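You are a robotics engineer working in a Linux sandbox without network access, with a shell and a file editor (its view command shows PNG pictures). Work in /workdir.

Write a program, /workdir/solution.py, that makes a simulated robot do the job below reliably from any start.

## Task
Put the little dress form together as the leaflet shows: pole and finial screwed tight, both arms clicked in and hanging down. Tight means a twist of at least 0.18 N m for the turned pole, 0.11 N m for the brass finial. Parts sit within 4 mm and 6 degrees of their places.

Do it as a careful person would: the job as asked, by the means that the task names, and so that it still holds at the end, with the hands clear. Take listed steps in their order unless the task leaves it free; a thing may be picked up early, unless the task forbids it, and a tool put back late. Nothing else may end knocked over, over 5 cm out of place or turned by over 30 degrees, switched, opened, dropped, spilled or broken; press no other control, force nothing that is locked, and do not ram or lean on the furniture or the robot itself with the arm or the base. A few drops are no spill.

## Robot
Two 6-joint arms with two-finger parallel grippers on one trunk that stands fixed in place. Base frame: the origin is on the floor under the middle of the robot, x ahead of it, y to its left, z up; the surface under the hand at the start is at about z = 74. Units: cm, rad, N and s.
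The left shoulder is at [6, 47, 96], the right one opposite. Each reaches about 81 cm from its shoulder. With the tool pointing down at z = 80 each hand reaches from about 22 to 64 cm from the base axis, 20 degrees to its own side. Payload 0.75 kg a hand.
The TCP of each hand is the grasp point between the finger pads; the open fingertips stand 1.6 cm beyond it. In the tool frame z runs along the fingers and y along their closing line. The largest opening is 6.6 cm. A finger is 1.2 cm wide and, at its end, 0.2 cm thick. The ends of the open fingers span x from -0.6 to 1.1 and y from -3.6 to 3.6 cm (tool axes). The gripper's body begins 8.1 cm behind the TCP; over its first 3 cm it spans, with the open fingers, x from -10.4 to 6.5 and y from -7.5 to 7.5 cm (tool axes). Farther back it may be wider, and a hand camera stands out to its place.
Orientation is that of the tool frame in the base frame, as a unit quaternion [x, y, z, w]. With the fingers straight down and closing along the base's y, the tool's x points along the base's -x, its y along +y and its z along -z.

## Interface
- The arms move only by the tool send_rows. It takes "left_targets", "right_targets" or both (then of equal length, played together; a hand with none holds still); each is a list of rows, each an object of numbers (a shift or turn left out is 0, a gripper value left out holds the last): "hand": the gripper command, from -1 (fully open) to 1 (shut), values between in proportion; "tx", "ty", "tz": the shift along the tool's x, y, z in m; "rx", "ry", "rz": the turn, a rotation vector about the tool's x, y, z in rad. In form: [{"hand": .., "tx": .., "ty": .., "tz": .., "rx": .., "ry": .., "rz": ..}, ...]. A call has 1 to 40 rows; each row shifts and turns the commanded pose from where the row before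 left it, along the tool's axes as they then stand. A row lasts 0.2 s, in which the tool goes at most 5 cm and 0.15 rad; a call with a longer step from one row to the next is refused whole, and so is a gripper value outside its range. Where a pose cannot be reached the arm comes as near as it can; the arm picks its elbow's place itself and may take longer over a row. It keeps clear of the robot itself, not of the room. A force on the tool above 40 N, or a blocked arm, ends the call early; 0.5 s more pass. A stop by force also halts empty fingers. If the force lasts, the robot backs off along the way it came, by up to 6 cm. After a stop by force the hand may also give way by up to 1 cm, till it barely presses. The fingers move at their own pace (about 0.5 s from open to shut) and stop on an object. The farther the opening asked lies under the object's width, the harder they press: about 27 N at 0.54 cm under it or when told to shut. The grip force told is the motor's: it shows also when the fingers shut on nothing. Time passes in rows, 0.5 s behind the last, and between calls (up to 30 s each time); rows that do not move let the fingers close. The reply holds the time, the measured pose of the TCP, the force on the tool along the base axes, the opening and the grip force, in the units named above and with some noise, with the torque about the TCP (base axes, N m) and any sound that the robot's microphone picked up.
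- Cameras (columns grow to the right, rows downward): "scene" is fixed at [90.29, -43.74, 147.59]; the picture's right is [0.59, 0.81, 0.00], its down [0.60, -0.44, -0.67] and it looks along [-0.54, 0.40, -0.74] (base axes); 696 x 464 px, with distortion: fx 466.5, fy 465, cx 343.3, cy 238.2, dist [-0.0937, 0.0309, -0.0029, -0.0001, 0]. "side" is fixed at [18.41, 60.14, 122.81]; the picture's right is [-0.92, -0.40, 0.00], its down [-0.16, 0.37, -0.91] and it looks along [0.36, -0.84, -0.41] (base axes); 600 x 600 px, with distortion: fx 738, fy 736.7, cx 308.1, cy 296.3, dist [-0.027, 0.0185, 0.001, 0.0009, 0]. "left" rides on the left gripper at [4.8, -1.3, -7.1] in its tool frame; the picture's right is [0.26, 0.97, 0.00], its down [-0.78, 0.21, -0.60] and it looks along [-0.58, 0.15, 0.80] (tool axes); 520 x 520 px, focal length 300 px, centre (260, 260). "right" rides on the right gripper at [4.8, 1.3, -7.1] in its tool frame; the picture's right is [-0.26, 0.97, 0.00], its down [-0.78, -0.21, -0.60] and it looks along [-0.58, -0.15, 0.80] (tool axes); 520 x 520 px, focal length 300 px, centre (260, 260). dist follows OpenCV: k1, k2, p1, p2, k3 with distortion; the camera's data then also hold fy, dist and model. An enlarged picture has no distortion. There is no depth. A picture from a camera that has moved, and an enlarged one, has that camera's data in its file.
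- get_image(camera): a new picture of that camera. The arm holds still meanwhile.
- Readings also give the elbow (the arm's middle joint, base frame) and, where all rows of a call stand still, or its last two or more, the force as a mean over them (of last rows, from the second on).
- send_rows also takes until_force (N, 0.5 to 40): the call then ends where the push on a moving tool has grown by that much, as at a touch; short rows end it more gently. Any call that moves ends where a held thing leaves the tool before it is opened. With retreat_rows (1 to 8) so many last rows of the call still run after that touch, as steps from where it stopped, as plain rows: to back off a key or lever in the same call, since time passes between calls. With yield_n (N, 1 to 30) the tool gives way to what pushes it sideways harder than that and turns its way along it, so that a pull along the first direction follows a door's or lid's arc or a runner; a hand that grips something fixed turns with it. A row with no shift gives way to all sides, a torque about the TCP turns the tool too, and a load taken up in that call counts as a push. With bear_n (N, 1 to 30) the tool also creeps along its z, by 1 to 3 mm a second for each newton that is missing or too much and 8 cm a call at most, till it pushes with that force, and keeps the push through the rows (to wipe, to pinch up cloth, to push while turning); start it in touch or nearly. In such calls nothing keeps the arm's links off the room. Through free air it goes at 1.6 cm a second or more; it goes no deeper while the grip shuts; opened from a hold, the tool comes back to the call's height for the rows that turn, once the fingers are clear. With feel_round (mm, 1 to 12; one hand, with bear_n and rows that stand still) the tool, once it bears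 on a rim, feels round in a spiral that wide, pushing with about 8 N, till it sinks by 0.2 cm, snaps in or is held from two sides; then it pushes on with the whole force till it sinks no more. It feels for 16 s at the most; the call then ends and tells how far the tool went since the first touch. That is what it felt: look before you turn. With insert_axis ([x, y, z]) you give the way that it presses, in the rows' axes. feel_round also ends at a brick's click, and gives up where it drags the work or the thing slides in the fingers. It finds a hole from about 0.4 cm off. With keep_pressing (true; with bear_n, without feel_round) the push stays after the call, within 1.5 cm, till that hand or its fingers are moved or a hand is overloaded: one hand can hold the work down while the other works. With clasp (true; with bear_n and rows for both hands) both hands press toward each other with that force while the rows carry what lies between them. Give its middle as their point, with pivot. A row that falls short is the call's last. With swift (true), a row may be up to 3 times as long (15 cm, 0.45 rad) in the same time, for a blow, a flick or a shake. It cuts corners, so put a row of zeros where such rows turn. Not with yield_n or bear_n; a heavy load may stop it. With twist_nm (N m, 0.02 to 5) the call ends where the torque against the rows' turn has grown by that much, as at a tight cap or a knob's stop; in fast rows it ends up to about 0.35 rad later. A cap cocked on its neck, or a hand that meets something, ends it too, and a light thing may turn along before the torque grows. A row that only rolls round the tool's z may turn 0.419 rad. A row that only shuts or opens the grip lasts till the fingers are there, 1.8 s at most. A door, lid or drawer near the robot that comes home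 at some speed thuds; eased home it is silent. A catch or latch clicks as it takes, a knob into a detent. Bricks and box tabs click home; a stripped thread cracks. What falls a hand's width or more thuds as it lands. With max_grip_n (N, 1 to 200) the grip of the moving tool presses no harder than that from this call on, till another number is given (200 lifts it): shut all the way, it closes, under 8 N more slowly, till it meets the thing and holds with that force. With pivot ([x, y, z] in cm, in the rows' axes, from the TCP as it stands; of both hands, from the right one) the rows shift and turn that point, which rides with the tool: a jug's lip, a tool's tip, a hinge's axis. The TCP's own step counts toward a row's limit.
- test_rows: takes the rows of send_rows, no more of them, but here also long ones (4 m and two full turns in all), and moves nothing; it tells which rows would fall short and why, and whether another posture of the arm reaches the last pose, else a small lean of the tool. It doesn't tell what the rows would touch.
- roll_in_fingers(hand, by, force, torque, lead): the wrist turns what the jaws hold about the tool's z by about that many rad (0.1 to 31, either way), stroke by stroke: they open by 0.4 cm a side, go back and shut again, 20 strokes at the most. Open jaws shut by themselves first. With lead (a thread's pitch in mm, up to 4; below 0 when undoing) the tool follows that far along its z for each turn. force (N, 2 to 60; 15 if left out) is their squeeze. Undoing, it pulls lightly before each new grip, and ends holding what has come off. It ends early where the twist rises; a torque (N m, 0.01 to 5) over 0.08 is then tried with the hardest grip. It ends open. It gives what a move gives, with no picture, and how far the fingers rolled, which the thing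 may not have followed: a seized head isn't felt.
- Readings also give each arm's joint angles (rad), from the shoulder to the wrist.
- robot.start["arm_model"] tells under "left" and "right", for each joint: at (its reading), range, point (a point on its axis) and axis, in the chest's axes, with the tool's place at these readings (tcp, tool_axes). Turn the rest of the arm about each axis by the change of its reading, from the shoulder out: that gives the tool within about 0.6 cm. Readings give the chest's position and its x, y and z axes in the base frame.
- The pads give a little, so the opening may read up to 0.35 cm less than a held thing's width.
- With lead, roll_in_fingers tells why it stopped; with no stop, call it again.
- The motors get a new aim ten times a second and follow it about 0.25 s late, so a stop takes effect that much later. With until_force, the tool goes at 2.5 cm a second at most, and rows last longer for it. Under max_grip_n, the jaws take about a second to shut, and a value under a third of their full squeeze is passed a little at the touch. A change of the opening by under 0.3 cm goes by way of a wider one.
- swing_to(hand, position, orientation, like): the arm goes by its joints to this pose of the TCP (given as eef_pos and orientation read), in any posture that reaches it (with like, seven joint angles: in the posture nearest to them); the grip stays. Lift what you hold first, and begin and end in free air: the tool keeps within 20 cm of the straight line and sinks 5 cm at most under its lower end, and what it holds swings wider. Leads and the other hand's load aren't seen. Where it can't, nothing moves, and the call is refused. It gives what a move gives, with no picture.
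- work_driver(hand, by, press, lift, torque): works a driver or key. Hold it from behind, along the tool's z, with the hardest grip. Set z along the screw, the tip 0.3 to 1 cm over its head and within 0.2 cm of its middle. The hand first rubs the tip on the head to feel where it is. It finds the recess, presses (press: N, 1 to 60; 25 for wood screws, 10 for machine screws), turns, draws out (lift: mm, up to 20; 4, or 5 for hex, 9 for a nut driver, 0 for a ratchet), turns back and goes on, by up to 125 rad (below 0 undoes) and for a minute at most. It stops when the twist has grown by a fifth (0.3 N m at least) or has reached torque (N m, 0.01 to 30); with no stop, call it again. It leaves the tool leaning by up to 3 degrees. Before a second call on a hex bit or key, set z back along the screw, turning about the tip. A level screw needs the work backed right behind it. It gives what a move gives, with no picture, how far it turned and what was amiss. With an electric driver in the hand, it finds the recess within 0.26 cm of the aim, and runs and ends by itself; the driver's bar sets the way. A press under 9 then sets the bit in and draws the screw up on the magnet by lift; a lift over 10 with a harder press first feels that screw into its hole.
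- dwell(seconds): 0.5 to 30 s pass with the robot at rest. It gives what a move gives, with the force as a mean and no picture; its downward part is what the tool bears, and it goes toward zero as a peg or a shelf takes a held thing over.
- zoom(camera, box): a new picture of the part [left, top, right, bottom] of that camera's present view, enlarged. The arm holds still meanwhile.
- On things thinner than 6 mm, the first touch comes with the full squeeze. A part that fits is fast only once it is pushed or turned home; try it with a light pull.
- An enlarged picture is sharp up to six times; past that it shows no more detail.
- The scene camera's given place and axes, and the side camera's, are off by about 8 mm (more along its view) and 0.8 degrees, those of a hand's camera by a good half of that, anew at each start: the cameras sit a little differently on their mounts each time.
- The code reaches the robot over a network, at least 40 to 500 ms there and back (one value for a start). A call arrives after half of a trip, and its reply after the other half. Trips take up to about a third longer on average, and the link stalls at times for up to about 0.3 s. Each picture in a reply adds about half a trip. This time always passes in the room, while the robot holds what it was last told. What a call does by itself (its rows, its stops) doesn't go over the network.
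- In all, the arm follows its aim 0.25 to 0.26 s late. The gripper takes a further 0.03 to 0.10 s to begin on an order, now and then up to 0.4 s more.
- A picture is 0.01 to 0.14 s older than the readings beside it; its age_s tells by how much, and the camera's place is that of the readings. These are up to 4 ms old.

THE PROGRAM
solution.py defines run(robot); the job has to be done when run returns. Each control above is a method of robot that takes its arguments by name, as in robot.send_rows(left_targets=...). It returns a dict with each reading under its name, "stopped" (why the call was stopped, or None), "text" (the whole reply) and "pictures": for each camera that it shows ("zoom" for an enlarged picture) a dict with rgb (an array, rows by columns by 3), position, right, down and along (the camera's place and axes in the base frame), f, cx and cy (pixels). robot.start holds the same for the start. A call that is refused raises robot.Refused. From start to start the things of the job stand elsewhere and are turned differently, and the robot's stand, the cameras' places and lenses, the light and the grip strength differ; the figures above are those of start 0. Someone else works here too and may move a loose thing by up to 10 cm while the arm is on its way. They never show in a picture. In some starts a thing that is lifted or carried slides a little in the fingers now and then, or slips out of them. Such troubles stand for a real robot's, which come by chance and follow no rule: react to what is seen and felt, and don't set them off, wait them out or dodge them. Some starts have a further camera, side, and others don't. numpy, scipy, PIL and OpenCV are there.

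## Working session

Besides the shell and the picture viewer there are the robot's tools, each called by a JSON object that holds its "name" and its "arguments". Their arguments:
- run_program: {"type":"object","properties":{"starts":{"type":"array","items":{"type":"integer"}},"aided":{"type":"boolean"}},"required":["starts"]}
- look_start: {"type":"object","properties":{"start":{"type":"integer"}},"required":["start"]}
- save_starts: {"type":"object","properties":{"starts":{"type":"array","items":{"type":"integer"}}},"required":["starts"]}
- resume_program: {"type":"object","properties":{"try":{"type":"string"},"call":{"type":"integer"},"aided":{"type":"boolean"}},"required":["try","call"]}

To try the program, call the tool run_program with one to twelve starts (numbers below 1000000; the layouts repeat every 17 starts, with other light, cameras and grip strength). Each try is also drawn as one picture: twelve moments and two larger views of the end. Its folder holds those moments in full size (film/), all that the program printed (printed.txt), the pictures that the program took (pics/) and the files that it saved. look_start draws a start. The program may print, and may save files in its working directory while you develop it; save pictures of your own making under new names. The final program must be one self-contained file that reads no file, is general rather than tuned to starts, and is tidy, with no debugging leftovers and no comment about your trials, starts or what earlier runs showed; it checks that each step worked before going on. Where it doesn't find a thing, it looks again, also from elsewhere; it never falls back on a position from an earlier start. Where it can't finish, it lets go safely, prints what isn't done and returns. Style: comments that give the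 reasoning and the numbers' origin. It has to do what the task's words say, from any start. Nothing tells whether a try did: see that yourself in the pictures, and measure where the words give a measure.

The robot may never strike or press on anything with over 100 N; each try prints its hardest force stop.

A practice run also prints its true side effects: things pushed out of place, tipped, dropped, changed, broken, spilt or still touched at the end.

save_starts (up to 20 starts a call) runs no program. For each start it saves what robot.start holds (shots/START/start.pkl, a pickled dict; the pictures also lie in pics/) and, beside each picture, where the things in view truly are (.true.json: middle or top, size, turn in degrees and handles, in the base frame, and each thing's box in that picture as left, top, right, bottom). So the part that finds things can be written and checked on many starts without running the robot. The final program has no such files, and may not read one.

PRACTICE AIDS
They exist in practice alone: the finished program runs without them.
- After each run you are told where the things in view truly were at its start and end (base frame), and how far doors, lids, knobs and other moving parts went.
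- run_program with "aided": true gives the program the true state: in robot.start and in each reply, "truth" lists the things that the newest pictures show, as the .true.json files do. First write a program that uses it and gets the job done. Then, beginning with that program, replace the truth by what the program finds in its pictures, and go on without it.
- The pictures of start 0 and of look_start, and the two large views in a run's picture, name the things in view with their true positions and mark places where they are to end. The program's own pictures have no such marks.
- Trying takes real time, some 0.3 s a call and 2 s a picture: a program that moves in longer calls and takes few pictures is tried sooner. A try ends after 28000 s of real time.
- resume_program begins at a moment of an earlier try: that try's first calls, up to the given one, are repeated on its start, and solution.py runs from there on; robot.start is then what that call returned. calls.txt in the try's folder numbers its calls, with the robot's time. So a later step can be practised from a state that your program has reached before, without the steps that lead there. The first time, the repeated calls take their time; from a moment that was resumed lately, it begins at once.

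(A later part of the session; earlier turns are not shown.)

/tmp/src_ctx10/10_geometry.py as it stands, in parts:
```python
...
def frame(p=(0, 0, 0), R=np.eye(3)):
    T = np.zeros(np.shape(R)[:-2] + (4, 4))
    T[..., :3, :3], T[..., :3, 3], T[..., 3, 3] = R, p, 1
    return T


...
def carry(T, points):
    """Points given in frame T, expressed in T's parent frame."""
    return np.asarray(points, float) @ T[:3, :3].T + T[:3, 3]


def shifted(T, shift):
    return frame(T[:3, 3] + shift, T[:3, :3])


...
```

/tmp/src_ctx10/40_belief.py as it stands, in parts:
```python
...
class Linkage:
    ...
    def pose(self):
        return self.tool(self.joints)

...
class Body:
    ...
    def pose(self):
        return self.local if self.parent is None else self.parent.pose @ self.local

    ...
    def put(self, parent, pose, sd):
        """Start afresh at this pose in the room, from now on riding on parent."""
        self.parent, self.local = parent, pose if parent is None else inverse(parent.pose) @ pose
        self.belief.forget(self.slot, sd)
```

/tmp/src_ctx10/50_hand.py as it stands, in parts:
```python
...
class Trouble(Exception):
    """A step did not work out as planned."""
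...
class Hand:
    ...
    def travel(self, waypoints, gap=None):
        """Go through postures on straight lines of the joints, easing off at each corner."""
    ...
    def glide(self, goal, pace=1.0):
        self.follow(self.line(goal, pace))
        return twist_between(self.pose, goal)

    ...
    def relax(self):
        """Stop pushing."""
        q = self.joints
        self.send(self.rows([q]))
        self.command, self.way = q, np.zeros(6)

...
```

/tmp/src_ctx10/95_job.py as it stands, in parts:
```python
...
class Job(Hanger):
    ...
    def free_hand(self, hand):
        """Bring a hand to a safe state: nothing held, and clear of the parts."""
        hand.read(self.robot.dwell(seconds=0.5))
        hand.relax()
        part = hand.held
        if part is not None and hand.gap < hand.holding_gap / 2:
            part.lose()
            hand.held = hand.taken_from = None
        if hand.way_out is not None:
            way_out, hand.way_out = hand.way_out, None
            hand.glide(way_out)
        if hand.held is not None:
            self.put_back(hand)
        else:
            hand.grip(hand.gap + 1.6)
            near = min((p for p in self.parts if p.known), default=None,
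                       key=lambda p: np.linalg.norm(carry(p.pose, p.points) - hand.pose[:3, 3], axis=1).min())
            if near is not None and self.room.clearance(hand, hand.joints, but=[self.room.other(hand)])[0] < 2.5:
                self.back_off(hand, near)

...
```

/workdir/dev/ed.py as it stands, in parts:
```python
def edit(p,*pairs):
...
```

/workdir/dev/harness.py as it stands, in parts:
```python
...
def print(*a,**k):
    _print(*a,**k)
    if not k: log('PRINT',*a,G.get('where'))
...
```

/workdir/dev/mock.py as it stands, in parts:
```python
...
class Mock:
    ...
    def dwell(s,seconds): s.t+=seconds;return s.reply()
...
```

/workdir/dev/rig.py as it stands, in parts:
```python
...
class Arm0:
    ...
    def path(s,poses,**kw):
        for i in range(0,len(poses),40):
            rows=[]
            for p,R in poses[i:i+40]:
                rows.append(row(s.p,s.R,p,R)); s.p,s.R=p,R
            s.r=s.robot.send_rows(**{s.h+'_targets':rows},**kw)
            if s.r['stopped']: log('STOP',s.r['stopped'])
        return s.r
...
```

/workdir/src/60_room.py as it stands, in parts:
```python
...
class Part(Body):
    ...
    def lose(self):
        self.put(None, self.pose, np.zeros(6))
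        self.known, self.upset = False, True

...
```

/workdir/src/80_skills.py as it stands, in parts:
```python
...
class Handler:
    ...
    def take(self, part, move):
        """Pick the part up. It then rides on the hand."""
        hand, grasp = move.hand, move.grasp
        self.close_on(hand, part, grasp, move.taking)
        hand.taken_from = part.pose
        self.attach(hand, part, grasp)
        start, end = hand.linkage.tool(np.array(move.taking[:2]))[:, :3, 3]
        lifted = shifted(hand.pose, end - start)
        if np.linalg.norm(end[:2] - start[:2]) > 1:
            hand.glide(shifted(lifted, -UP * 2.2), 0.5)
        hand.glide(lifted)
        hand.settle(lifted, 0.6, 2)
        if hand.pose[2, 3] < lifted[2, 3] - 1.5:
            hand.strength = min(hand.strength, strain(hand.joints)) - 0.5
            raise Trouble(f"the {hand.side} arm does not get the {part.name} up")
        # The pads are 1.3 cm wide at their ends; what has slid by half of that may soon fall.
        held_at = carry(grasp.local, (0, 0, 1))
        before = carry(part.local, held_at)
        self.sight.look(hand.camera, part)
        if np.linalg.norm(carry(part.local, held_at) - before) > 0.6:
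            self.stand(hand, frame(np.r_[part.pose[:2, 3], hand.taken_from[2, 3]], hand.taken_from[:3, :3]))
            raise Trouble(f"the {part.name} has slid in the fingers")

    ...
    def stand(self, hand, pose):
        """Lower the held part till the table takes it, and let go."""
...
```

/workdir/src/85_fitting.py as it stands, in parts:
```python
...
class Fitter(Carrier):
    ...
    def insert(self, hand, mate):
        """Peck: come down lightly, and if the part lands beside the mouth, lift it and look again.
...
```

View /tmp/s.png

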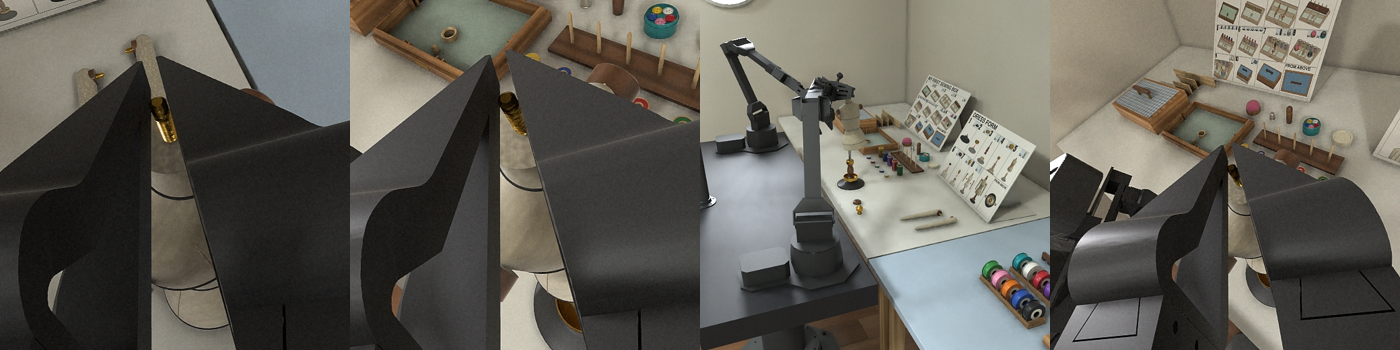

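```bash
cd /workdir; sed -n 70,235p src/50_hand.py; sed -n 160,176p src/80_skills.py; sed -n 213,240p src/80_skills.py; sed -n 300,304p runs/048_start145/log.txt | cut -c1-260
```

```text
        super().__init__(belief, parent, local, sd)
        self.name, self.lens = name, View(robot.start["pictures"][name])

    def preview(self, pose=None):
        """A view that serves to tell where things would show."""
        self.lens.pose = self.pose if pose is None else pose
        return self.lens


class Hand:
    """Friction leaves each joint free play: it stands still while its command is within BAND
    (measured by reversing each joint) and trails by half of that while it moves. So commands lead
    by that half. A steady sag does not matter: `command` is reckoned anew from each joint that moved."""
    BAND = np.array([9, 17, 13, 3, 4, 8]) * 1e-3
    STIFFNESS = np.array([43, 265, 227, 78, 37, 10.4]) * 100  # N cm per rad, from force against lag
    GRAIN = 6e-4  # a change of a joint below this is not worth asking for
    REVERSAL = np.array([1.2, 2, 2, 4, 3, 4]) * 1e-3  # and below this not worth crossing the band for
    STRAIGHT = 0.22  # a wrist bent by less is too near its singular posture

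    def __init__(self, robot, belief, side):
        self.robot, self.side, self.shoulder = robot, side, SHOULDER[side]
        self.linkage = Linkage(belief, side)
        self.read(robot.start)
        self.command, self.way = self.joints, np.zeros(6)
        self.shut, self.held, self.way_out = False, None, None
        self.taken_from, self.holding_gap = None, 0.0
        self.strength = 11.8  # N m; the shoulder stalls at about 12.5, though it holds and lowers more
        self.mount = inverse(self.read_pose) @ camera_pose(robot.start["pictures"][side])
        self.camera = Camera(belief, self.linkage, self.mount, [0.35] * 3 + [0.007] * 3, side, robot)

    @property
    def joints(self):
        return self.linkage.joints

    @property
    def pose(self):
        return self.linkage.pose

    def read(self, reply):
        name = self.side + "_"
        self.gap, self.grip_force = reply[name + "finger_gap"], reply[name + "grasp_force"]
        self.force, self.moment = np.array(reply[name + "wrist_force"]), np.array(reply[name + "moment"])
        self.read_pose = frame(reply[name + "eef_pos"], Rotation.from_quat(reply[name + "orientation"]).as_matrix())
        self.locate(self.read_pose, np.delete(reply[name + "joint angles"], 2) * MIRROR[self.side], 7e-4)

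    def locate(self, pose, q, q_sd):
        """Joint angles from the tool's pose, which is read more finely than they are."""
        sd = np.repeat([0.015, 7e-4], 3)
        J = jacobian(self.shoulder, q) / sd[:, None]
        error = twist_between(chain(self.shoulder, q)[0], pose) / sd
        self.linkage.moved_to(q + np.linalg.solve(J.T @ J + np.eye(6) / q_sd ** 2, J.T @ error))

    def solids(self, pose=None, gap=None):
        """The gripper as (pose, solids) pairs."""
        pose, gap = self.pose if pose is None else pose, self.gap if gap is None else gap
        return [(pose, PALM)] + [(pose @ frame((0, side * gap / 2, 0)), [f]) for side, f in FINGERS.items()]

    def postures(self, pose, spare=0.06):
        """Joint readings that bring the tool to pose, clear of the limits, the nearest first."""
        fit = [q for q in self.linkage.postures(pose)
               if (q > JOINT_LOW + spare).all() and (q < JOINT_HIGH - spare).all()
               and q[2] > 0.3 + 2 * spare and abs(q[4]) > self.STRAIGHT / 2 + 2 * spare and roomy(q) > 15 * spare]
        return sorted(fit, key=lambda q: np.abs(q - self.joints).sum())

    def posture(self, pose, near=None, spare=0.01):
        """The posture for a pose that lies on the same branch as the present one."""
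        near = self.joints if near is None else near
        for q in self.postures(pose, spare):
            if np.abs(q - near).max() < 1.2:
                return q
        raise Trouble(f"the {self.side} arm does not reach there")

    def rows(self, commands, gap=None):
        poses = chain(self.shoulder, np.array([self.command, *commands]))[0]
        rows = []
        for before, after in zip(poses, poses[1:]):
            step = inverse(before) @ after
            rows.append(dict(zip(("tx", "ty", "tz", "rx", "ry", "rz"),
                                 map(float, np.r_[step[:3, 3] / 100, turn_of(step[:3, :3])]))))
        if gap is not None:
            rows[0]["hand"], self.shut = 1 - 2 * gap / OPEN, False
        return rows

    def send(self, rows, **options):
        for first in range(0, len(rows), 40):
            reply = self.robot.send_rows(**{self.side + "_targets": rows[first:first + 40]}, **options)
            self.read(reply)
            if reply["stopped"]:
                break
        return reply

    def follow(self, path, rest=2, gap=None):
        """Run through the postures of path, a row each, then put the commands back into the
        middle of the bands so that the joints stop creeping. Returns what is left to go."""
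        start = q = self.joints
        commands, way = [], np.zeros(6)
        for goal in path:
            moving = np.abs(goal - q) > self.GRAIN
            way = np.where(moving, np.sign(goal - q), way)
            q = np.where(moving, goal, q)
            if not commands:
                commands.append(start + way * self.BAND / 2)
            commands.append(q + way * self.BAND / 2)
        reply = self.send(self.rows(commands + commands[-1:] * rest + [q], gap))
        left = q - self.joints
        stuck = np.abs(self.joints - start) < self.GRAIN
        self.command, self.way = np.where(stuck, q, self.joints), np.zeros(6)
        if reply["stopped"]:
            self.command = self.joints
            raise Trouble(f"the {self.side} arm was stopped: {reply['stopped']}")
        return left

    def travel(self, waypoints, gap=None):
        """Go through postures on straight lines of the joints, easing off at each corner."""
        path, q, speed = [], self.joints, 3.5 if self.held is None else 2.5
        for goal in waypoints:
            if q[4] * goal[4] < 0:
                bends = np.sign(q[4]) * self.STRAIGHT * np.array([1, 0, -1])
                before, straight, after = q + np.outer(np.clip((q[4] - bends) / (q[4] - goal[4]), 0, 1), goal - q)
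                self.follow(path + self.eased(q, before, speed), 1, gap)
                self.pass_straight(straight, after)
                path, q = [], self.joints
            path += self.eased(q, goal, speed)
            q = goal
        self.follow(path, 3, gap)

    def eased(self, q, goal, speed):
        """Rows may be 5 cm and 0.15 rad long; the eased line is pi/2 faster in its middle."""
        poses = chain(self.shoulder, np.linspace(q, goal, 30))[0]
        length = max(np.linalg.norm(np.diff(poses[:, :3, 3], axis=0), axis=1).max() * 29 / speed,
                     np.linalg.norm(np.diff(poses[:, :3, :3], axis=0), axis=(1, 2)).max() * 29 / 0.18,
                     np.abs(goal - q).max() / 0.16)
        count = int(length * np.pi / 2) + 1
        return [q + (goal - q) * (1 - np.cos(np.pi * i / count)) / 2 for i in range(1, count + 1)]

    def pass_straight(self, straight, after):
        """Rows leave it open which way the arm passes a straight wrist; a swing does not. With a
        long load it may be refused. Rows then do if the wrist bends alone, and if none of the
        robot's aims, two to a row, falls on the straight posture itself."""
        pose, side = chain(self.shoulder, after)[0], np.sign(after[4])
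        try:
            self.read(self.robot.swing_to(hand=self.side, position=pose[:3, 3].tolist(),
                                          orientation=Rotation.from_matrix(pose[:3, :3]).as_quat().tolist(),
                                          like=np.insert(after * MIRROR[self.side], 2, 0).tolist()))
        except Trouble:
            self.follow(self.eased(self.joints, np.r_[straight[:4], -0.11 * side, straight[5]], 2.5))
            bends = side * np.array([-0.105, 0.035, 0.15])
            self.send(self.rows([np.r_[self.command[:4], bend, self.command[5]] for bend in bends]))
        self.command, self.way = self.joints, np.zeros(6)
        if self.joints[4] * side < 0:
            raise Trouble(f"the {self.side} wrist does not bend the other way")

    def line(self, goal, pace):
        """Postures along the straight line of the tool to goal, pace cm apart."""
        start, path = self.pose, [self.joints]
        twist = twist_between(start, goal)
        count = int(max(np.linalg.norm(twist[:3]) / pace, np.linalg.norm(twist[3:]) / 0.08)) + 1
        for i in range(1, count + 1):
            path.append(self.posture(nudged(start, twist * i / count), path[-1]))
        return path[1:]

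    def glide(self, goal, pace=1.0):
        self.follow(self.line(goal, pace))
        return twist_between(self.pose, goal)

    def settle(self, goal, within=0.07, tries=4, lever=0.0):
                moves.append(Move(cost, hand, None, goal, None, rated[1]))
        if not moves:
            raise NoWay(f"the {hand.side} arm cannot set the {part.name} down as it holds it")
        return sorted(moves, key=lambda move: move.cost)

    def bring(self, hand, moves):
        """Go to where the first of the moves begins for which there is a way, and return that move."""
        for _ in range(4):
            try:
                self.go(hand, moves[0].leaving)
                return moves[0]
            except NoWay:
                moves = unlike(moves[0], moves)
            if not moves:
                break
        raise NoWay(f"no free way for the {hand.side} arm")

    def park(self, hand):
        """Folded up in front of its own shoulder, the arm is out of the other's way."""
        posture = np.array([-0.3 * np.sign(hand.shoulder[1]), -0.45, 1.9, 0, 1.35, 0])
        if np.abs(posture - hand.joints).max() > 0.1:
            hand.travel(self.tight_way(hand, posture))

    def go(self, hand, postures, gap=None):
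        """Go to the last of the postures. The other arm gives way if it is near any of them."""
        other = self.room.other(hand)
        with_other, without = (self.room.clearance(hand, postures, OPEN, [], [*self.parts, *but], 0).min()
                               for but in ([], [other]))
        if not other.shut and with_other < min(without, 4):
            self.park(other)
        try:
            way = self.room.plan(hand, postures[-1], gap)
        except NoWay:
            if not other.shut:
                self.park(other)
            way = self.tight_way(hand, postures[-1], gap)
        hand.travel(way, gap)

    def tight_way(self, hand, posture, gap=None):
        """A way with the usual margin, or else with half of it."""
        try:
            return self.room.plan(hand, posture, gap)
        except NoWay:
            return self.room.plan(hand, posture, gap, 1.2)

214 >> standing_out turned pole  0.38 aside 0.02 cpu 0.0
214 >> straddle left turned pole
215  r follow29 33.86 -38.82 111.30 F 1 0 0.7 q [ 0.27 -0.47  1.91  0.04  1.35 -0.03]
217  l follow43 35.87 15.11 92.12 F 0 0 -0.3 q [-0.8   0.33  1.6  -0.04  1.26  0.02]
218 v218_left f740 foot 1.00/1/0.6, dish 0.97/4/0.8 d[-0.01  0.02  0.12], pole 0.92/5/1.0, collar 0.86/3/0.5
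```

```bash
cd /workdir; sed -n 235,330p src/50_hand.py; grep -n "grip" runs/048_start145/log.txt | sed -n 1,12p | cut -c1-200
```

```text
    def settle(self, goal, within=0.07, tries=4, lever=0.0):
        """Bring the tool to goal in free air, judged at `lever` cm beyond the TCP. The robot's
        aims scatter by about 0.5 mm, so this is partly a matter of trying again."""
        point = np.array([0, 0, lever])
        for attempt in range(tries + 1):
            off = max(np.linalg.norm(carry(goal, point) - carry(self.pose, point)),
                      5 * np.linalg.norm(twist_between(self.pose, goal)[3:]))
            if off < within or attempt == tries:
                return off
            self.glide(goal)

    def feed(self, goal, axis=None, gain=0.5):
        """One row to goal, and the joints stay at the edges of their bands: the steadiest way to
        make a short move. Only a share of the last error is made up, since about half of it is
        scatter; none along `axis`, where it may come from a touch. Returns what is left to go."""
        expected = self.command - self.way * self.BAND / 2
        error = self.joints - expected
        if axis is not None:
            J = jacobian(self.shoulder, self.joints)
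            error -= np.linalg.solve(J, np.r_[axis, 0, 0, 0]) * (axis @ J[:3] @ error)
        error *= np.where(self.way == 0, np.sign(gain), gain)
        step = self.posture(goal) - expected - error
        way = np.where(np.abs(step) > self.REVERSAL, np.sign(step), self.way)
        moves = step * way > 0
        self.command = self.command + moves * error
        command = self.command + moves * step + (way - self.way) * self.BAND / 2
        if self.send(self.rows(self.eased(self.command, command, 4.5)) + [{}])["stopped"]:
            self.command, self.way = self.joints, np.zeros(6)
            raise Trouble(f"the {self.side} arm met something hard")
        self.command, self.way = command, way
        return twist_between(self.pose, goal)[:3]

    def push(self, goal, force, step=0.3, gain=0.0):
        """Go on to goal in steps; True if the push grows by `force` first. While all joints keep
        going one way their friction is steady, and the force reads to about 1 N."""
        axis = unit(goal[:3, 3] - self.pose[:3, 3])
        ahead = (goal[:3, 3] - self.linkage.tool(self.command - self.way * self.BAND / 2)[:3, 3]) @ axis
        left, free = (goal[:3, 3] - self.pose[:3, 3]) @ axis, self.force @ axis
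        while left > step / 2:
            ahead -= step
            lag = self.feed(shifted(goal, -axis * ahead), axis, gain) @ axis
            before, left = left, ahead + lag
            if free - self.force @ axis > force or lag > 1 + force / 5:
                return True
            if before - left > step / 2:
                free = (free + self.force @ axis) / 2
        return False

    def roll(self, angle, **options):
        """Turn the last joint alone; rows that do only that may be 0.419 rad long."""
        count = int(abs(angle) / 0.41) + 1
        stopped = self.send([{"rz": float(angle / count)}] * count, **options)["stopped"]
        self.command = self.command + [0, 0, 0, 0, 0, angle]
        if stopped:
            self.command, self.way = self.joints, np.zeros(6)
        return stopped

    def lean(self, force, point):
        """The change of the command that makes the arm press with this force at the point."""
        return jacobian(self.shoulder, self.joints, point)[:3].T @ force / self.STIFFNESS

    def relax(self):
        """Stop pushing."""
        q = self.joints
        self.send(self.rows([q]))
        self.command, self.way = q, np.zeros(6)

    def grip(self, gap, force=200):
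        self.shut = gap == 0
        self.send([{"hand": float(1 - 2 * min(gap, OPEN) / OPEN)}], max_grip_n=force)
77:44  l grip1 37.43 13.11 80.46 F 0 -0 -1.6 gap 5.3 0.1
88:51  l grip1 37.40 13.13 75.75 F 1 -1 1.8 gap 2.98 24.8
103:64  l grip1 45.98 35.21 75.75 F 3 -0 -0.5 gap 5.18 0.0
114:73  r grip1 51.51 -4.05 80.73 F -3 -2 0.3 gap 2.3 0.0
129:82  r grip1 52.73 -2.57 76.13 F 3 2 8.4 gap 1.1 25.0
149:99  r grip1 53.20 -2.04 76.35 F 3 1 0.2 gap 2.18 0.0
160:107  l grip1 48.68 7.55 83.03 F 3 -3 -0.4 gap 2.78 0.1
171:114  l grip1 49.11 6.93 78.09 F -8 6 2.1 gap 0.53 25.0
188:129  l grip1 36.00 14.93 78.18 F -0 -1 -2.5 gap 2.71 0.0
200:138  l grip1 53.52 25.28 80.74 F -1 1 -0.2 gap 6.6 0.1
211:145  l grip1 53.48 25.24 75.79 F -2 1 1.9 gap 5.5 25.4
242:171  l grip1 36.05 14.91 78.00 F 1 0 -0.5 gap 6.6 0.1
```

```bash
cd /workdir; python3 - <<'E'
import glob,re,collections
out=collections.defaultdict(list)
for f in sorted(glob.glob('runs/04[458]_*/log.txt')):
    last={}
    for l in open(f):
        m=re.match(r'(\d+)\s+([lr]) grip1 .* gap ([\d.]+) ([\d.]+)',l)
        if m:
            c,h,g,F=m.group(1),m.group(2),float(m.group(3)),float(m.group(4))
            if F>8: last[h]=(g,c)
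            elif h in last:
                g0,c0=last.pop(h)
                if g<6.55: out[round(g0*2)/2].append((round(g-g0,2),f[5:17],c0,c,g0))
for k in sorted(out):
    v=out[k]; cnt=collections.Counter(round(x[0],1) for x in v)
    print(k,sorted(cnt.items()))
    print('   odd:',[x for x in v if min(abs(x[0]-o) for o in (1.0,1.1,1.2,1.4,1.6,2.2))>0.15][:8])
E
```

```text
0.0 [(1.6, 1)]
   odd: []
0.5 [(1.1, 1), (2.2, 31)]
   odd: []
1.0 [(1.1, 6)]
   odd: []
1.5 [(0.1, 1), (1.1, 19), (1.3, 3), (1.4, 52)]
   odd: [(0.12, '048_start141', '80', '87', 1.47)]
2.0 [(1.2, 2), (2.2, 4)]
   odd: []
2.5 [(-1.0, 1), (-0.8, 1), (-0.1, 1), (1.0, 219), (1.1, 122), (1.2, 81), (1.5, 1), (1.6, 132), (2.1, 2), (2.2, 8)]
   odd: [(-0.78, '044_start104', '446', '453', 2.38), (-0.05, '045_start112', '57', '68', 2.63), (-1.04, '045_start112', '393', '399', 2.63)]
3.0 [(1.0, 1), (1.1, 1), (1.2, 57), (1.5, 1), (1.6, 8), (2.2, 13)]
   odd: []
5.5 [(-3.9, 1)]
   odd: [(-3.89, '045_start115', '115', '119', 5.48)]
```

```bash
cd /workdir; cp -r src /tmp/src_ctx11; python3 - <<'E'
import sys; sys.path.insert(0,'dev')
from ed import edit
edit('src/50_hand.py',('''    def read(self, reply):
        name = self.side + "_"
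''','''    @property
    def slid(self):
        """A steady hold keeps its width to a tenth. If the fingers have closed further, the part
        has slid till they caught something thinner of it, or it is gone."""
        return self.held is not None and self.gap < 0.8 * self.holding_gap

    @property
    def empty(self):
        """The thinnest thing to be caught, the torso's stud, is 0.47 cm wide."""
        return self.gap < 0.15

    def read(self, reply):
        name = self.side + "_"
'''))
edit('src/80_skills.py',('''        hand.travel(way, gap)

''','''        hand.travel(way, gap)
        if hand.slid:
            raise Trouble(f"the {hand.held.name} has slid in the fingers")

'''),('''        if np.linalg.norm(carry(part.local, held_at) - before) > 0.6:
            self.stand(hand, frame(np.r_[part.pose[:2, 3], hand.taken_from[2, 3]], hand.taken_from[:3, :3]))
            raise''','''        if hand.slid or np.linalg.norm(carry(part.local, held_at) - before) > 0.6:
            if not hand.empty:
                self.stand(hand, frame(np.r_[part.pose[:2, 3], hand.taken_from[2, 3]], hand.taken_from[:3, :3]))
            raise'''))
edit('src/95_job.py',('''        hand.read(self.robot.dwell(seconds=0.5))
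        hand.relax()
        part = hand.held
        if part is not None and hand.gap < hand.holding_gap / 2:
            part.lose()
            hand.held = hand.taken_from = None
        if hand.way_out is not None:
            way_out, hand.way_out = hand.way_out, None
            hand.glide(way_out)
''','''        hand.read(self.robot.dwell(seconds=1))  # time for the fingers to shut, if they can
        hand.relax()
        if hand.held is not None and hand.empty:
            hand.held.lose()
            hand.held = hand.taken_from = None
        if hand.way_out is not None:
            way_out, hand.way_out = hand.way_out, None
            hand.glide(way_out)
        if hand.slid:
            # It hangs about a pad's width lower than it did, and the hand makes up for that.
            hand.held.put(hand.linkage, shifted(hand.held.pose, -UP * 1.5), [0.5] * 3 + [0.08] * 3)
            hand.holding_gap = hand.gap
            hand.glide(shifted(hand.pose, UP * 2))
'''))
E
grep -n "def put" -A14 src/40_belief.py | head -60; grep -n "def lose" -A8 src/*.py; python3 dev/build.py dev/harness.py; python3 -m py_compile solution.py
```

```text
115:    def put(self, parent, pose, sd):
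116-        """Start afresh at this pose in the room, from now on riding on parent."""
117-        self.parent, self.local = parent, pose if parent is None else inverse(parent.pose) @ pose
118-        self.belief.forget(self.slot, sd)
src/60_room.py:93:    def lose(self):
src/60_room.py-94-        self.put(None, self.pose, np.zeros(6))
src/60_room.py-95-        self.known, self.upset = False, True
src/60_room.py-96-
src/60_room.py-97-    def spun(self, pose, angle):
src/60_room.py-98-        """The pose after a turn about the part's length."""
src/60_room.py-99-        return pose @ self.solids[0].pose @ frame(R=about(2, angle)) @ inverse(self.solids[0].pose)
src/60_room.py-100-
src/60_room.py-101-    def twins(self, pose):
```

{"name": "run_program", "arguments": {"starts": [162,812345]}}

```text
start 162: the program ran to its end; ended at 1162 s after 716 calls; force stops 0; side effects: none; picture: runs/054_start162/film.png
truly, at the start (base frame, cm): iron foot middle [48.5, 7.0, 76.0], turned -90.0 degrees; pin dish middle [52.7, 25.3, 74.7], turned 13.0 degrees; brass collar middle [47.3, 16.4, 74.7], turned 72.0 degrees; linen torso middle [38.1, -6.1, 85.0], turned -118.0 degrees; neck cap middle [36.8, 13.1, 74.5], turned -52.0 degrees; padded arm middle [53.0, -11.6, 74.9], turned -10.0 degrees; padded arm middle [57.2, -3.6, 74.9], turned 176.0 degrees; turned pole middle [63.6, 7.3, 80.3], turned -121.0 degrees; brass finial middle [65.4, 17.1, 75.8], turned -133.0 degrees; full bobbin middle [55.5, 34.7, 74.6], turned -90.0 degrees; full bobbin middle [55.5, 40.0, 74.6], turned -90.0 degrees; cotton reel middle [61.5, 34.7, 76.2], turned -90.0 degrees; full bobbin middle [55.5, 45.3, 74.6], turned -90.0 degrees; cotton reel middle [61.5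, 40.0, 76.2], turned -90.0 degrees; cotton reel middle [61.5, 45.3, 76.2], turned -90.0 degrees; full bobbin middle [55.5, 50.6, 74.6], turned -90.0 degrees
truly, at the end (base frame, cm): iron foot middle [35.3, 14.6, 76.0], turned -89.0 degrees; pin dish middle [35.3, 14.5, 76.9], turned -5.0 degrees; brass collar middle [35.2, 14.6, 83.7], turned 45.0 degrees; linen torso middle [35.3, 14.6, 95.3], turned -76.0 degrees; neck cap middle [35.3, 14.6, 104.9], turned 20.0 degrees; padded arm middle [36.8, 8.9, 93.5], turned 14.0 degrees; padded arm middle [57.2, -3.6, 74.9], turned 176.0 degrees; turned pole middle [35.3, 14.6, 82.9], turned 71.0 degrees; brass finial middle [35.3, 14.6, 107.2], turned -127.0 degrees; satin ribbon reel middle [57.0, -39.2, 77.1], turned 155.0 degrees; satin ribbon reel middle [57.0, -43.6, 77.1], turned 155.0 degrees; satin ribbon reel middle [57.0, -48.0, 77.1], turned 154.0 degrees; full bobbin middle [55.5, 40.0, 74.6], turned -90.0 degrees; full bobbin middle [55.5, 34.7, 74.6], turned -90.0 degrees; full bobbin middle [55.5, 45.3, 74.6], turned -90.0 degrees; reel rest middle [57.0, -48.0, 75.0], turned -90.0 degrees
Step 4, the collar: the brass collar has slid in the fingers.
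Step 8, the second padded arm: no hand can bring the padded arm to its place.
Step 8, the second padded arm: no hand can bring the padded arm to its place.
Step 8, the second padded arm: no hand can bring the padded arm to its place.
Step 8, the second padded arm: no hand can bring the padded arm to its place.
Step 8, the second padded arm: no hand can bring the padded arm to its place.
Not done: 8, the second padded arm; a last look

start 812345: the program ran to its end; ended at 1308 s after 684 calls; force stops 0; side effects: none; picture: runs/054_start812345/film.png
truly, at the start (base frame, cm): iron foot middle [42.3, -12.1, 76.0], turned -92.0 degrees; pin dish middle [54.9, 4.5, 74.7], turned 68.0 degrees; brass collar middle [56.3, -4.2, 74.7], turned 36.0 degrees; linen torso middle [33.9, -28.5, 84.9], turned 128.0 degrees; neck cap middle [31.9, -2.2, 74.5], turned -25.0 degrees; padded arm middle [51.2, -27.0, 74.9], turned -5.0 degrees; padded arm middle [49.1, -21.1, 74.9], turned -180.0 degrees; turned pole middle [47.8, -0.9, 80.3], turned -90.0 degrees; brass finial middle [30.3, -9.9, 75.8], turned -157.0 degrees; full bobbin middle [50.5, 14.7, 74.6], turned -90.0 degrees; full bobbin middle [50.5, 20.0, 74.6], turned -90.0 degrees; cotton reel middle [56.5, 14.7, 76.2], turned -90.0 degrees; cotton reel middle [56.5, 20.0, 76.2], turned -90.0 degrees; full bobbin middle [50.5, 25.3, 74.6], turned -90.0 degrees; cotton reel middle [56.5, 25.3, 76.2], turned -90.0 degrees; full bobbin middle [50.5, 30.6, 74.6], turned -90.0 degrees
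truly, at the end (base frame, cm): iron foot middle [34.5, 13.5, 76.0], turned -84.0 degrees; pin dish middle [34.5, 13.5, 76.9], turned -54.0 degrees; brass collar middle [34.5, 13.5, 83.7], turned 38.0 degrees; linen torso middle [34.5, 13.5, 95.3], turned 45.0 degrees; neck cap middle [34.6, 13.5, 104.9], turned -159.0 degrees; padded arm middle [38.7, 17.8, 93.5], turned 135.0 degrees; padded arm middle [30.2, 9.5, 93.5], turned -45.0 degrees; turned pole middle [34.5, 13.5, 82.9], turned 156.0 degrees; brass finial middle [34.6, 13.5, 107.2], turned 62.0 degrees; full bobbin middle [50.5, 35.9, 74.6], turned -90.0 degrees; full bobbin middle [50.5, 30.6, 74.6], turned -90.0 degrees; cotton reel middle [56.5, 35.9, 76.2], turned -90.0 degrees; full bobbin middle [50.5, 25.3, 74.6], turned -90.0 degrees; cotton reel middle [56.5, 30.6, 76.2], turned -90.0 degrees; cotton reel middle [56.5, 25.3, 76.2], turned -90.0 degrees; full bobbin middle [50.5, 20.0, 74.6], turned -90.0 degrees
The dress form is together.
```

```bash
cd /workdir; uptime; ps aux --sort=-%cpu | head -4 | cut -c1-150; ls -l --time-style=full-iso runs/054_start162/log.txt runs/054_start812345/log.txt runs/054_start162/st | awk '{print $7,$9}' | cut -c1-8,19- | tr '\n' ' '; echo; grep -n -E "PRINT|>> (arrange|best_stop|fetch_arm|choose|lay_arms|take|put_down|hang)|cpu [0-9]{2,}" runs/054_start162/log.txt | cut -c1-200 | head -70
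```

```text
 11:53:09 up 20:27,  0 users,  load average: 0.06, 0.03, 0.03
USER       PID %CPU %MEM    VSZ   RSS TTY      STAT START   TIME COMMAND
root        51  0.5  0.0      0     0 ?        S    Dec23   7:21 [kswapd0]
root         1  0.5  0.3  69324 16320 ?        S<Ll Dec23   7:10 /process_api --firecracker-init --addr 0.0.0.0:2024 --max-ws-buffer-size 32768 --bloc
11:46:23 runs/054_start162/log.txt 11:51:53 runs/054_start812345/log.txt       11:22:23 107.pkl 11:22:25 109.pkl 11:22:26 110.pkl 11:22:31 112.pkl 11:22:37 116.pkl 11:18:27 12.pkl 11:22:48 126.pkl 11:22:55 128.pkl 11:23:03 130.pkl 11:23:07 133.pkl 11:23:09 134.pkl 11:18:32 14.pkl 11:23:17 143.pkl 11:23:21 147.pkl 11:23:25 151.pkl 11:23:27 153.pkl 11:23:28 154.pkl 11:23:32 156.pkl 11:23:35 159.pkl 11:23:43 167.pkl 11:18:40 17.pkl 11:23:58 170.pkl 11:24:06 172.pkl 11:24:10 175.pkl 11:24:12 176.pkl 11:24:20 184.pkl 11:24:24 187.pkl 11:24:29 191.pkl 11:24:41 194.pkl 11:24:49 199.pkl 11:19:03 20.pkl 11:25:03 207.pkl 11:25:21 215.pkl 11:19:08 22.pkl 11:25:41 223.pkl 11:25:59 230.pkl 11:19:13 24.pkl 11:26:26 250.pkl 11:19:19 26.pkl 11:26:49 267.pkl 11:26:51 269.pkl 11:26:52 270.pkl 11:26:57 272.pkl 11:27:01 276.pkl 11:19:25 28.pkl 11:27:09 284.pkl 11:27:24 293.pkl 11:27:26 294.pkl 11:27:29 296.pkl 11:27:31 297.pkl 11:27:33 298.pkl 11:27:38 300.pkl 11:27:43 304.pkl 11:19:34 31.pkl 11:27:52 311.pkl 11:27:58 313.pkl 11:28:10 315.pkl 11:28:14 318.pkl 11:28:15 319.pkl 11:28:25 328.pkl 11:19:40 33.pkl 11:28:48 344.pkl 11:28:53 348.pkl 11:19:45 35.pkl 11:28:55 350.pkl 11:28:56 351.pkl 11:28:57 352.pkl 11:28:59 353.pkl 11:29:03 354.pkl 11:29:04 355.pkl 11:29:16 358.pkl 11:29:22 362.pkl 11:29:30 369.pkl 11:19:53 37.pkl 11:29:40 371.pkl 11:29:48 373.pkl 11:29:52 376.pkl 11:29:53 377.pkl 11:30:07 387.pkl 11:19:59 39.pkl 11:30:23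 398.pkl 11:18:08 4.pkl 11:30:27 402.pkl 11:30:29 404.pkl 11:30:31 405.pkl 11:30:38 407.pkl 11:30:42 411.pkl 11:20:32 42.pkl 11:30:51 420.pkl 11:31:11 424.pkl 11:31:18 426.pkl 11:31:22 429.pkl 11:31:23 430.pkl 11:31:32 439.pkl 11:20:36 44.pkl 11:31:41 445.pkl 11:31:48 449.pkl 11:31:50 451.pkl 11:31:51 452.pkl 11:31:58 454.pkl 11:32:03 458.pkl 11:32:13 466.pkl 11:20:55 47.pkl 11:32:36 470.pkl 11:32:45 472.pkl 11:32:50 475.pkl 11:32:51 476.pkl 11:33:05 485.pkl 11:33:13 489.pkl 11:33:20 493.pkl 11:33:35 497.pkl 11:18:11 5.pkl 11:33:42 501.pkl 11:34:00 508.pkl 11:20:59 51.pkl 11:34:15 512.pkl 11:34:56 520.pkl 11:35:38 528.pkl 11:36:13 534.pkl 11:36:49 541.pkl 11:37:31 547.pkl 11:38:11 554.pkl 11:38:59 561.pkl 11:40:10 578.pkl 11:21:08 58.pkl 11:40:13 580.pkl 11:40:15 581.pkl 11:40:32 584.pkl 11:40:40 589.pkl 11:40:50 594.pkl 11:40:56 597.pkl 11:21:14 60.pkl 11:41:06 602.pkl 11:41:29 605.pkl 11:41:44 609.pkl 11:42:06 617.pkl 11:43:23 623.pkl 11:43:25 624.pkl 11:43:34 627.pkl 11:43:36 628.pkl 11:43:45 632.pkl 11:43:47 633.pkl 11:43:57 638.pkl 11:43:59 639.pkl 11:44:24 647.pkl 11:44:29 651.pkl 11:44:31 652.pkl 11:45:00 664.pkl 11:45:02 665.pkl 11:45:06 667.pkl 11:45:07 668.pkl 11:45:09 669.pkl 11:45:20 677.pkl 11:45:21 678.pkl 11:45:26 680.pkl 11:45:28 681.pkl 11:45:29 682.pkl 11:45:41 690.pkl 11:45:43 691.pkl 11:45:47 693.pkl 11:45:48 694.pkl 11:45:49 695.pkl 11:18:15 7.pkl 11:46:03 703.pkl 11:46:04 704.pkl 11:46:09 706.pkl 11:46:11 707.pkl 11:46:12 708.pkl 11:21:27 71.pkl 11:21:28 72.pkl 11:21:30 73.pkl 11:21:32 74.pkl 11:21:33 75.pkl 11:21:37 76.pkl 11:21:39 77.pkl 11:21:45 79.pkl 11:21:49 83.pkl 11:18:19 9.pkl 11:22:05 94.pkl 11:22:10 96.pkl 
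78:45 == STEP 1 1, the iron foot t 160.6 real 161 cpu 34
80:45 >> take neck cap left cost 0.5 pitch 0 -> [42. 25. 74.]
98:58 >> put_down left 
115:73 >> arrange padded arm   right cost 1.1 pitch 89 -> [ 37.  10. 100.] cpu 0.4
118:75 >> arrange padded arm   None cpu 1.6
121:77 >> arrange iron foot  left cost 1.0 pitch 10 -> [36. 15. 74.] cpu 1.9
122:77 >> take iron foot left cost 1.0 pitch 10 -> [36. 15. 74.]
146:94 >> put_down left 
162:108 == STEP 2 2, the pin dish t 245.7 real 265 cpu 46
165:110 >> arrange pin dish  left cost 0.3 pitch 0 -> [36. 15. 76.] cpu 1.0
166:110 >> take pin dish left cost 0.3 pitch 0 -> [36. 15. 76.]
222:152 == STEP 3 3, the pole, screwed tight t 300.4 real 328 cpu 50
225:154 >> arrange turned pole  left cost 1.2 pitch 40 -> [36. 15. 77.] cpu 0.6
226:154 >> take turned pole left cost 1.2 pitch 40 -> [36. 15. 77.]
362:268 == STEP 4 4, the collar t 481.1 real 532 cpu 55
365:270 >> arrange brass collar  left cost 0.1 pitch 0 -> [36. 15. 83.] cpu 0.7
366:270 >> take brass collar left cost 0.1 pitch 0 -> [36. 15. 83.]
386:284 PRINT Step 4, the collar: the brass collar has slid in the fingers. ['finish', 'work', 'f', 'put_on', 'mount', 'take']
404:296 == STEP 4 4, the collar t 522.8 real 572 cpu 58
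407:298 >> arrange brass collar  left cost 0.1 pitch 0 -> [36. 15. 83.] cpu 0.7
408:298 >> take brass collar left cost 0.1 pitch 0 -> [36. 15. 83.]
471:349 == STEP 5 5, the torso t 589.3 real 656 cpu 62
474:351 >> arrange padded arm   right cost 1.0 pitch 89 -> [ 37.  10. 100.] cpu 0.4
477:353 >> arrange padded arm   None cpu 2.1
480:355 >> arrange linen torso  left cost 0.1 pitch 20 -> [36. 15. 84.] cpu 0.8
481:355 >> take linen torso left cost 0.1 pitch 20 -> [36. 15. 84.]
541:403 == STEP 6 6, the neck cap t 663.4 real 750 cpu 69
544:405 >> arrange neck cap  left cost 0.5 pitch 10 -> [ 36.  15. 105.] cpu 1.3
545:405 >> take neck cap left cost 0.5 pitch 10 -> [ 36.  15. 105.]
603:450 == STEP 7 7, the finial, screwed tight t 736.7 real 831 cpu 74
606:452 >> arrange brass finial  left cost 1.0 pitch 30 -> [ 36.  15. 106.] cpu 0.6
607:452 >> take brass finial left cost 1.0 pitch 30 -> [ 36.  15. 106.]
761:579 == STEP 8 8, the first padded arm t 956.9 real 1333 cpu 84
764:581 >> arrange padded arm  right cost 1.1 pitch 89 -> [ 37.  10. 100.] cpu 0.4
790:602 >> take padded arm right cost 1.1 pitch 89 -> [ 37.  10. 100.]
846:650 == STEP 9 8, the second padded arm t 1070.4 real 1590 cpu 92
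850:652 PRINT Step 8, the second padded arm: no hand can bring the padded arm to its place. ['finish', 'work', 'f', 'add_arms', 'hang', 'arrange']
867:667 == STEP 9 8, the second padded arm t 1103.6 real 1628 cpu 94
871:669 PRINT Step 8, the second padded arm: no hand can bring the padded arm to its place. ['finish', 'work', 'f', 'add_arms', 'hang', 'arrange']
886:680 == STEP 9 8, the second padded arm t 1119.6 real 1648 cpu 97
890:682 PRINT Step 8, the second padded arm: no hand can bring the padded arm to its place. ['finish', 'work', 'f', 'add_arms', 'hang', 'arrange']
905:693 == STEP 9 8, the second padded arm t 1134.9 real 1669 cpu 99
909:695 PRINT Step 8, the second padded arm: no hand can bring the padded arm to its place. ['finish', 'work', 'f', 'add_arms', 'hang', 'arrange']
924:706 == STEP 9 8, the second padded arm t 1150.5 real 1691 cpu 101
928:708 PRINT Step 8, the second padded arm: no hand can bring the padded arm to its place. ['finish', 'work', 'f', 'add_arms', 'hang', 'arrange']
936:715 PRINT Not done: 8, the second padded arm; a last look ['finish', 'work', 'f', 'add_arms', 'hang', 'arrange']
937:715 END t 1162.2 real 1705 cpu 103
```

```bash
cd /workdir; cat dev/off.py; sed -n 35,48p src/80_skills.py; sed -n 101,158p src/80_skills.py; sed -n 177,212p src/80_skills.py
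```

```text
exec(open('/workdir/dev/lib.py').read())
import os
os.makedirs('/tmp/off',exist_ok=True);os.chdir('/tmp/off')
exec(open('/workdir/dev/harness.py').read())
def log(*a): _print(*a)
print=_print
class Fake:
    Refused=KeyError
def offline(path,cls=None):
    d=pickle.load(open('/workdir/'+path,'rb'));r=Fake();r.start=pickle.load(open('/workdir/shots/0/start.pkl','rb'))
    job=restore(cls or Job,r,d)
    for h,x in zip(job.hands,d['hands']): h.linkage.joints=x['joints']
    return job
def picture_of(run,call):
    d='/workdir/runs/'+run;calls=sorted(int(os.path.basename(f)[1:].split('_')[0]) for f in glob.glob(d+'/v[0-9]*.jpg'))
    f=sorted((f for f in glob.glob(d+'/pics/*.png') if not os.path.basename(f).startswith('000')),key=lambda f:int(os.path.basename(f).split('_')[0]))[calls.index(call)]
    p=json.load(open(f[:-4]+'.json'));p['rgb']=cv2.imread(f)[:,:,::-1].copy();return p
def show_to(job,p):
    job.robot.robot.get_image=lambda camera:dict(pictures={camera:p},text='',stopped=None);job.robot.robot.zoom=lambda camera,box:dict(pictures={'zoom':p},text='',stopped=None)
def replay(run,call):
    """the job as it was before this picture was measured"""
    job=offline('runs/%s/st/%d.pkl'%(run,call));d=pickle.load(open('/workdir/runs/%s/st/%d.pkl'%(run,call),'rb'))
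    for h,x in zip(job.hands,d['hands']): h.gap=x['gap']
    show_to(job,picture_of(run,call));cam=[c for c in job.belief.nodes if isinstance(c,Camera) and c.name==d['camera']][0]
    return job,cam,[job.parts[i] for i in d['first']]
    """The seat and the stud's top are heights on the base."""
    return Mate(base, frame(UP * seat), UP, top - seat, UP * top, loose)


def awkwardness(q):
    """The wrist is least exact when nearly straight, and a rolled forearm settles slowly."""
    return 0.3 * abs(q[3]) + 0.08 * abs(q[5]) + 3 * max(0.45 - abs(q[4]), 0) + 0.3 * (q[4] < 0) + max(0.7 - q[2], 0)


def unlike(failed, moves):
    """The moves that arrive in another posture than one that has failed."""
    return [move for move in moves if np.abs(move.leaving[-1] - failed.leaving[-1]).max() > 0.3]


    def stand_off(pose, part, tool):
        """How far the tool backs along its fingers till they are well clear of the part."""
        local = carry(inverse(tool) @ pose, part.points)
        return np.clip(TIP + 2.5 - local[np.abs(local[:, 0]) < 2, 2].min(initial=0), 5, 12)

    def rate(self, hand, tools, gap, load, but):
        """(cost, postures) for running through tool poses; None if out of reach or blocked."""
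        for q in sorted(hand.postures(tools[0]), key=awkwardness):
            postures = [q]
            try:
                for tool in tools[1:]:
                    postures.append(hand.posture(tool, postures[-1], 0.05))
            except Trouble:
                continue
            # The fingertips may come close to the table; nothing else should come close to anything.
            clear = self.room.clearance(hand, postures, gap, load, [*but, self.room.other(hand)], TABLE_Z - 1.5, 2)
            palm = carry(tools[0], np.vstack([block.corners for block in PALM]))[:, 2].min() - TABLE_Z
            clear = min(clear.min(), palm - 0.5)
            if clear > 0.4:
                return awkwardness(q) + 0.8 * max(1.6 - clear, 0) ** 2, postures
        return None

    def run_up(self, hand, part, tool):
        """Far out, the shoulder cannot lift the iron foot. This is the shortest free way to draw
        it nearer over the table first, or None."""
        if part is not self.foot:
            return np.zeros(3)
        outline = carry(part.pose, part.points[part.points[:, 2] < 0.5])
        for length, swing in itertools.product((0, 2, 4, 6, 9, 12), (0, 0.4, -0.4, 0.8, -0.8)):
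            draw = length * level(heading(hand.shoulder - tool[:3, 3]) + swing)
            if any(strain(q) < hand.strength for q in hand.postures(shifted(tool, draw))):
                swept = outline + np.linspace(draw, 0 * draw, 4, False)[:, None]
                if length == 0 or self.room.space(swept, [part]).min() > 0.8:
                    return draw
        return None

    def rate_arrival(self, hand, part, local, gap, goal, approach, fine, but):
        """The rating of a part's arrival at goal from `approach` cm off, with the tool at `local` in
        the part's frame. It comes from above, but a padded arm goes into its shoulder peg first.
        Such `fine` work is unsteady with a stretched elbow, and needs some way left in every joint.
        The other hand's camera watches it, so the gripper's body should not lean toward that arm."""
        tool, off = goal @ local, -goal[:3, 0] if fine and part in self.arms else UP
        rated = self.rate(hand, [tool, tool @ frame((0, 0, -4)), shifted(tool, off * approach)], gap, [], [part, *but])
        if rated is None:
            return None
        cost, postures = rated
        spare = np.minimum(postures - JOINT_LOW, JOINT_HIGH - postures).min()
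        in_view = -tool[:3, 2] @ level(heading(self.room.other(hand).shoulder - tool[:3, 3])) * (part not in self.arms)
        cost += fine * (5 * max(1.1 - postures[-1][2], 0) + 4 * max(0.35 - spare, 0) + 2 * max(in_view, 0))
        return cost + 1.5 * (part is self.foot) * max(strain(postures[0]) - hand.strength - 2, 0), postures

    def deliveries(self, hand, goals, approach, fine=False, but=()):
        """Moves of the held part to the goals, as it now lies in the fingers; the cheapest first."""
        part, gap, moves = hand.held, min(hand.gap + 2.2, OPEN), []
        for cost, goal in goals:
            rated = self.rate_arrival(hand, part, inverse(part.local), gap, goal, approach, fine, but)
            if rated:
                cost += rated[0] + 3 * part.tipped_between(hand, hand.joints, rated[1][-1])
    def choose(self, part, grasps, goals, approach, hands, fine=False, but=()):
        """The cheapest way to take the part to one of the goals, (cost, pose) pairs."""
        quick, exact, options = {}, {}, []

        def at_least(hand, tool):
            key = hand.side, (tool.round(2) + 0).tobytes()
            if key not in quick:
                quick[key] = min(map(awkwardness, hand.postures(tool)), default=np.inf)
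            return quick[key], key

        for hand, grasp in itertools.product(hands, grasps):
            taking, take_key = at_least(hand, part.pose @ grasp.local)
            for cost, goal in goals if taking < np.inf else ():
                leaving, leave_key = at_least(hand, goal @ grasp.local)
                if leaving < np.inf:
                    options.append((grasp.cost + cost + taking + leaving, cost, hand, grasp, goal, take_key, leave_key))
        best = None
        for bound, cost, hand, grasp, goal, take_key, leave_key in sorted(options, key=lambda option: option[0]):
            if best is not None and bound >= best.cost:
                break
            if take_key not in exact:
                tool = part.pose @ grasp.local
                back, draw = self.stand_off(part.pose, part, tool), self.run_up(hand, part, tool)
                way_in = [tool @ frame((0, 0, -back / 2)), tool @ frame((0, 0, -back))]
                rated = draw is not None and self.rate(
                    hand, [tool, shifted(tool, draw + UP * 3), *way_in], grasp.gap, [], [part])
                exact[take_key] = rated and (rated[0] + 0.2 * np.linalg.norm(draw), rated[1])
            if exact[take_key] and leave_key not in exact:
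                exact[leave_key] = self.rate_arrival(hand, part, grasp.local, grasp.gap, goal, approach, fine, but)
            if exact[take_key] and exact[leave_key]:
                (taking_cost, taking), (leaving_cost, leaving) = exact[take_key], exact[leave_key]
                cost += grasp.cost + taking_cost + leaving_cost
                if (best is None or cost < best.cost) and not part.tipped_between(hand, taking[1], leaving[-1]):
                    best = Move(cost, hand, grasp, goal, taking, leaving)
        return best
```

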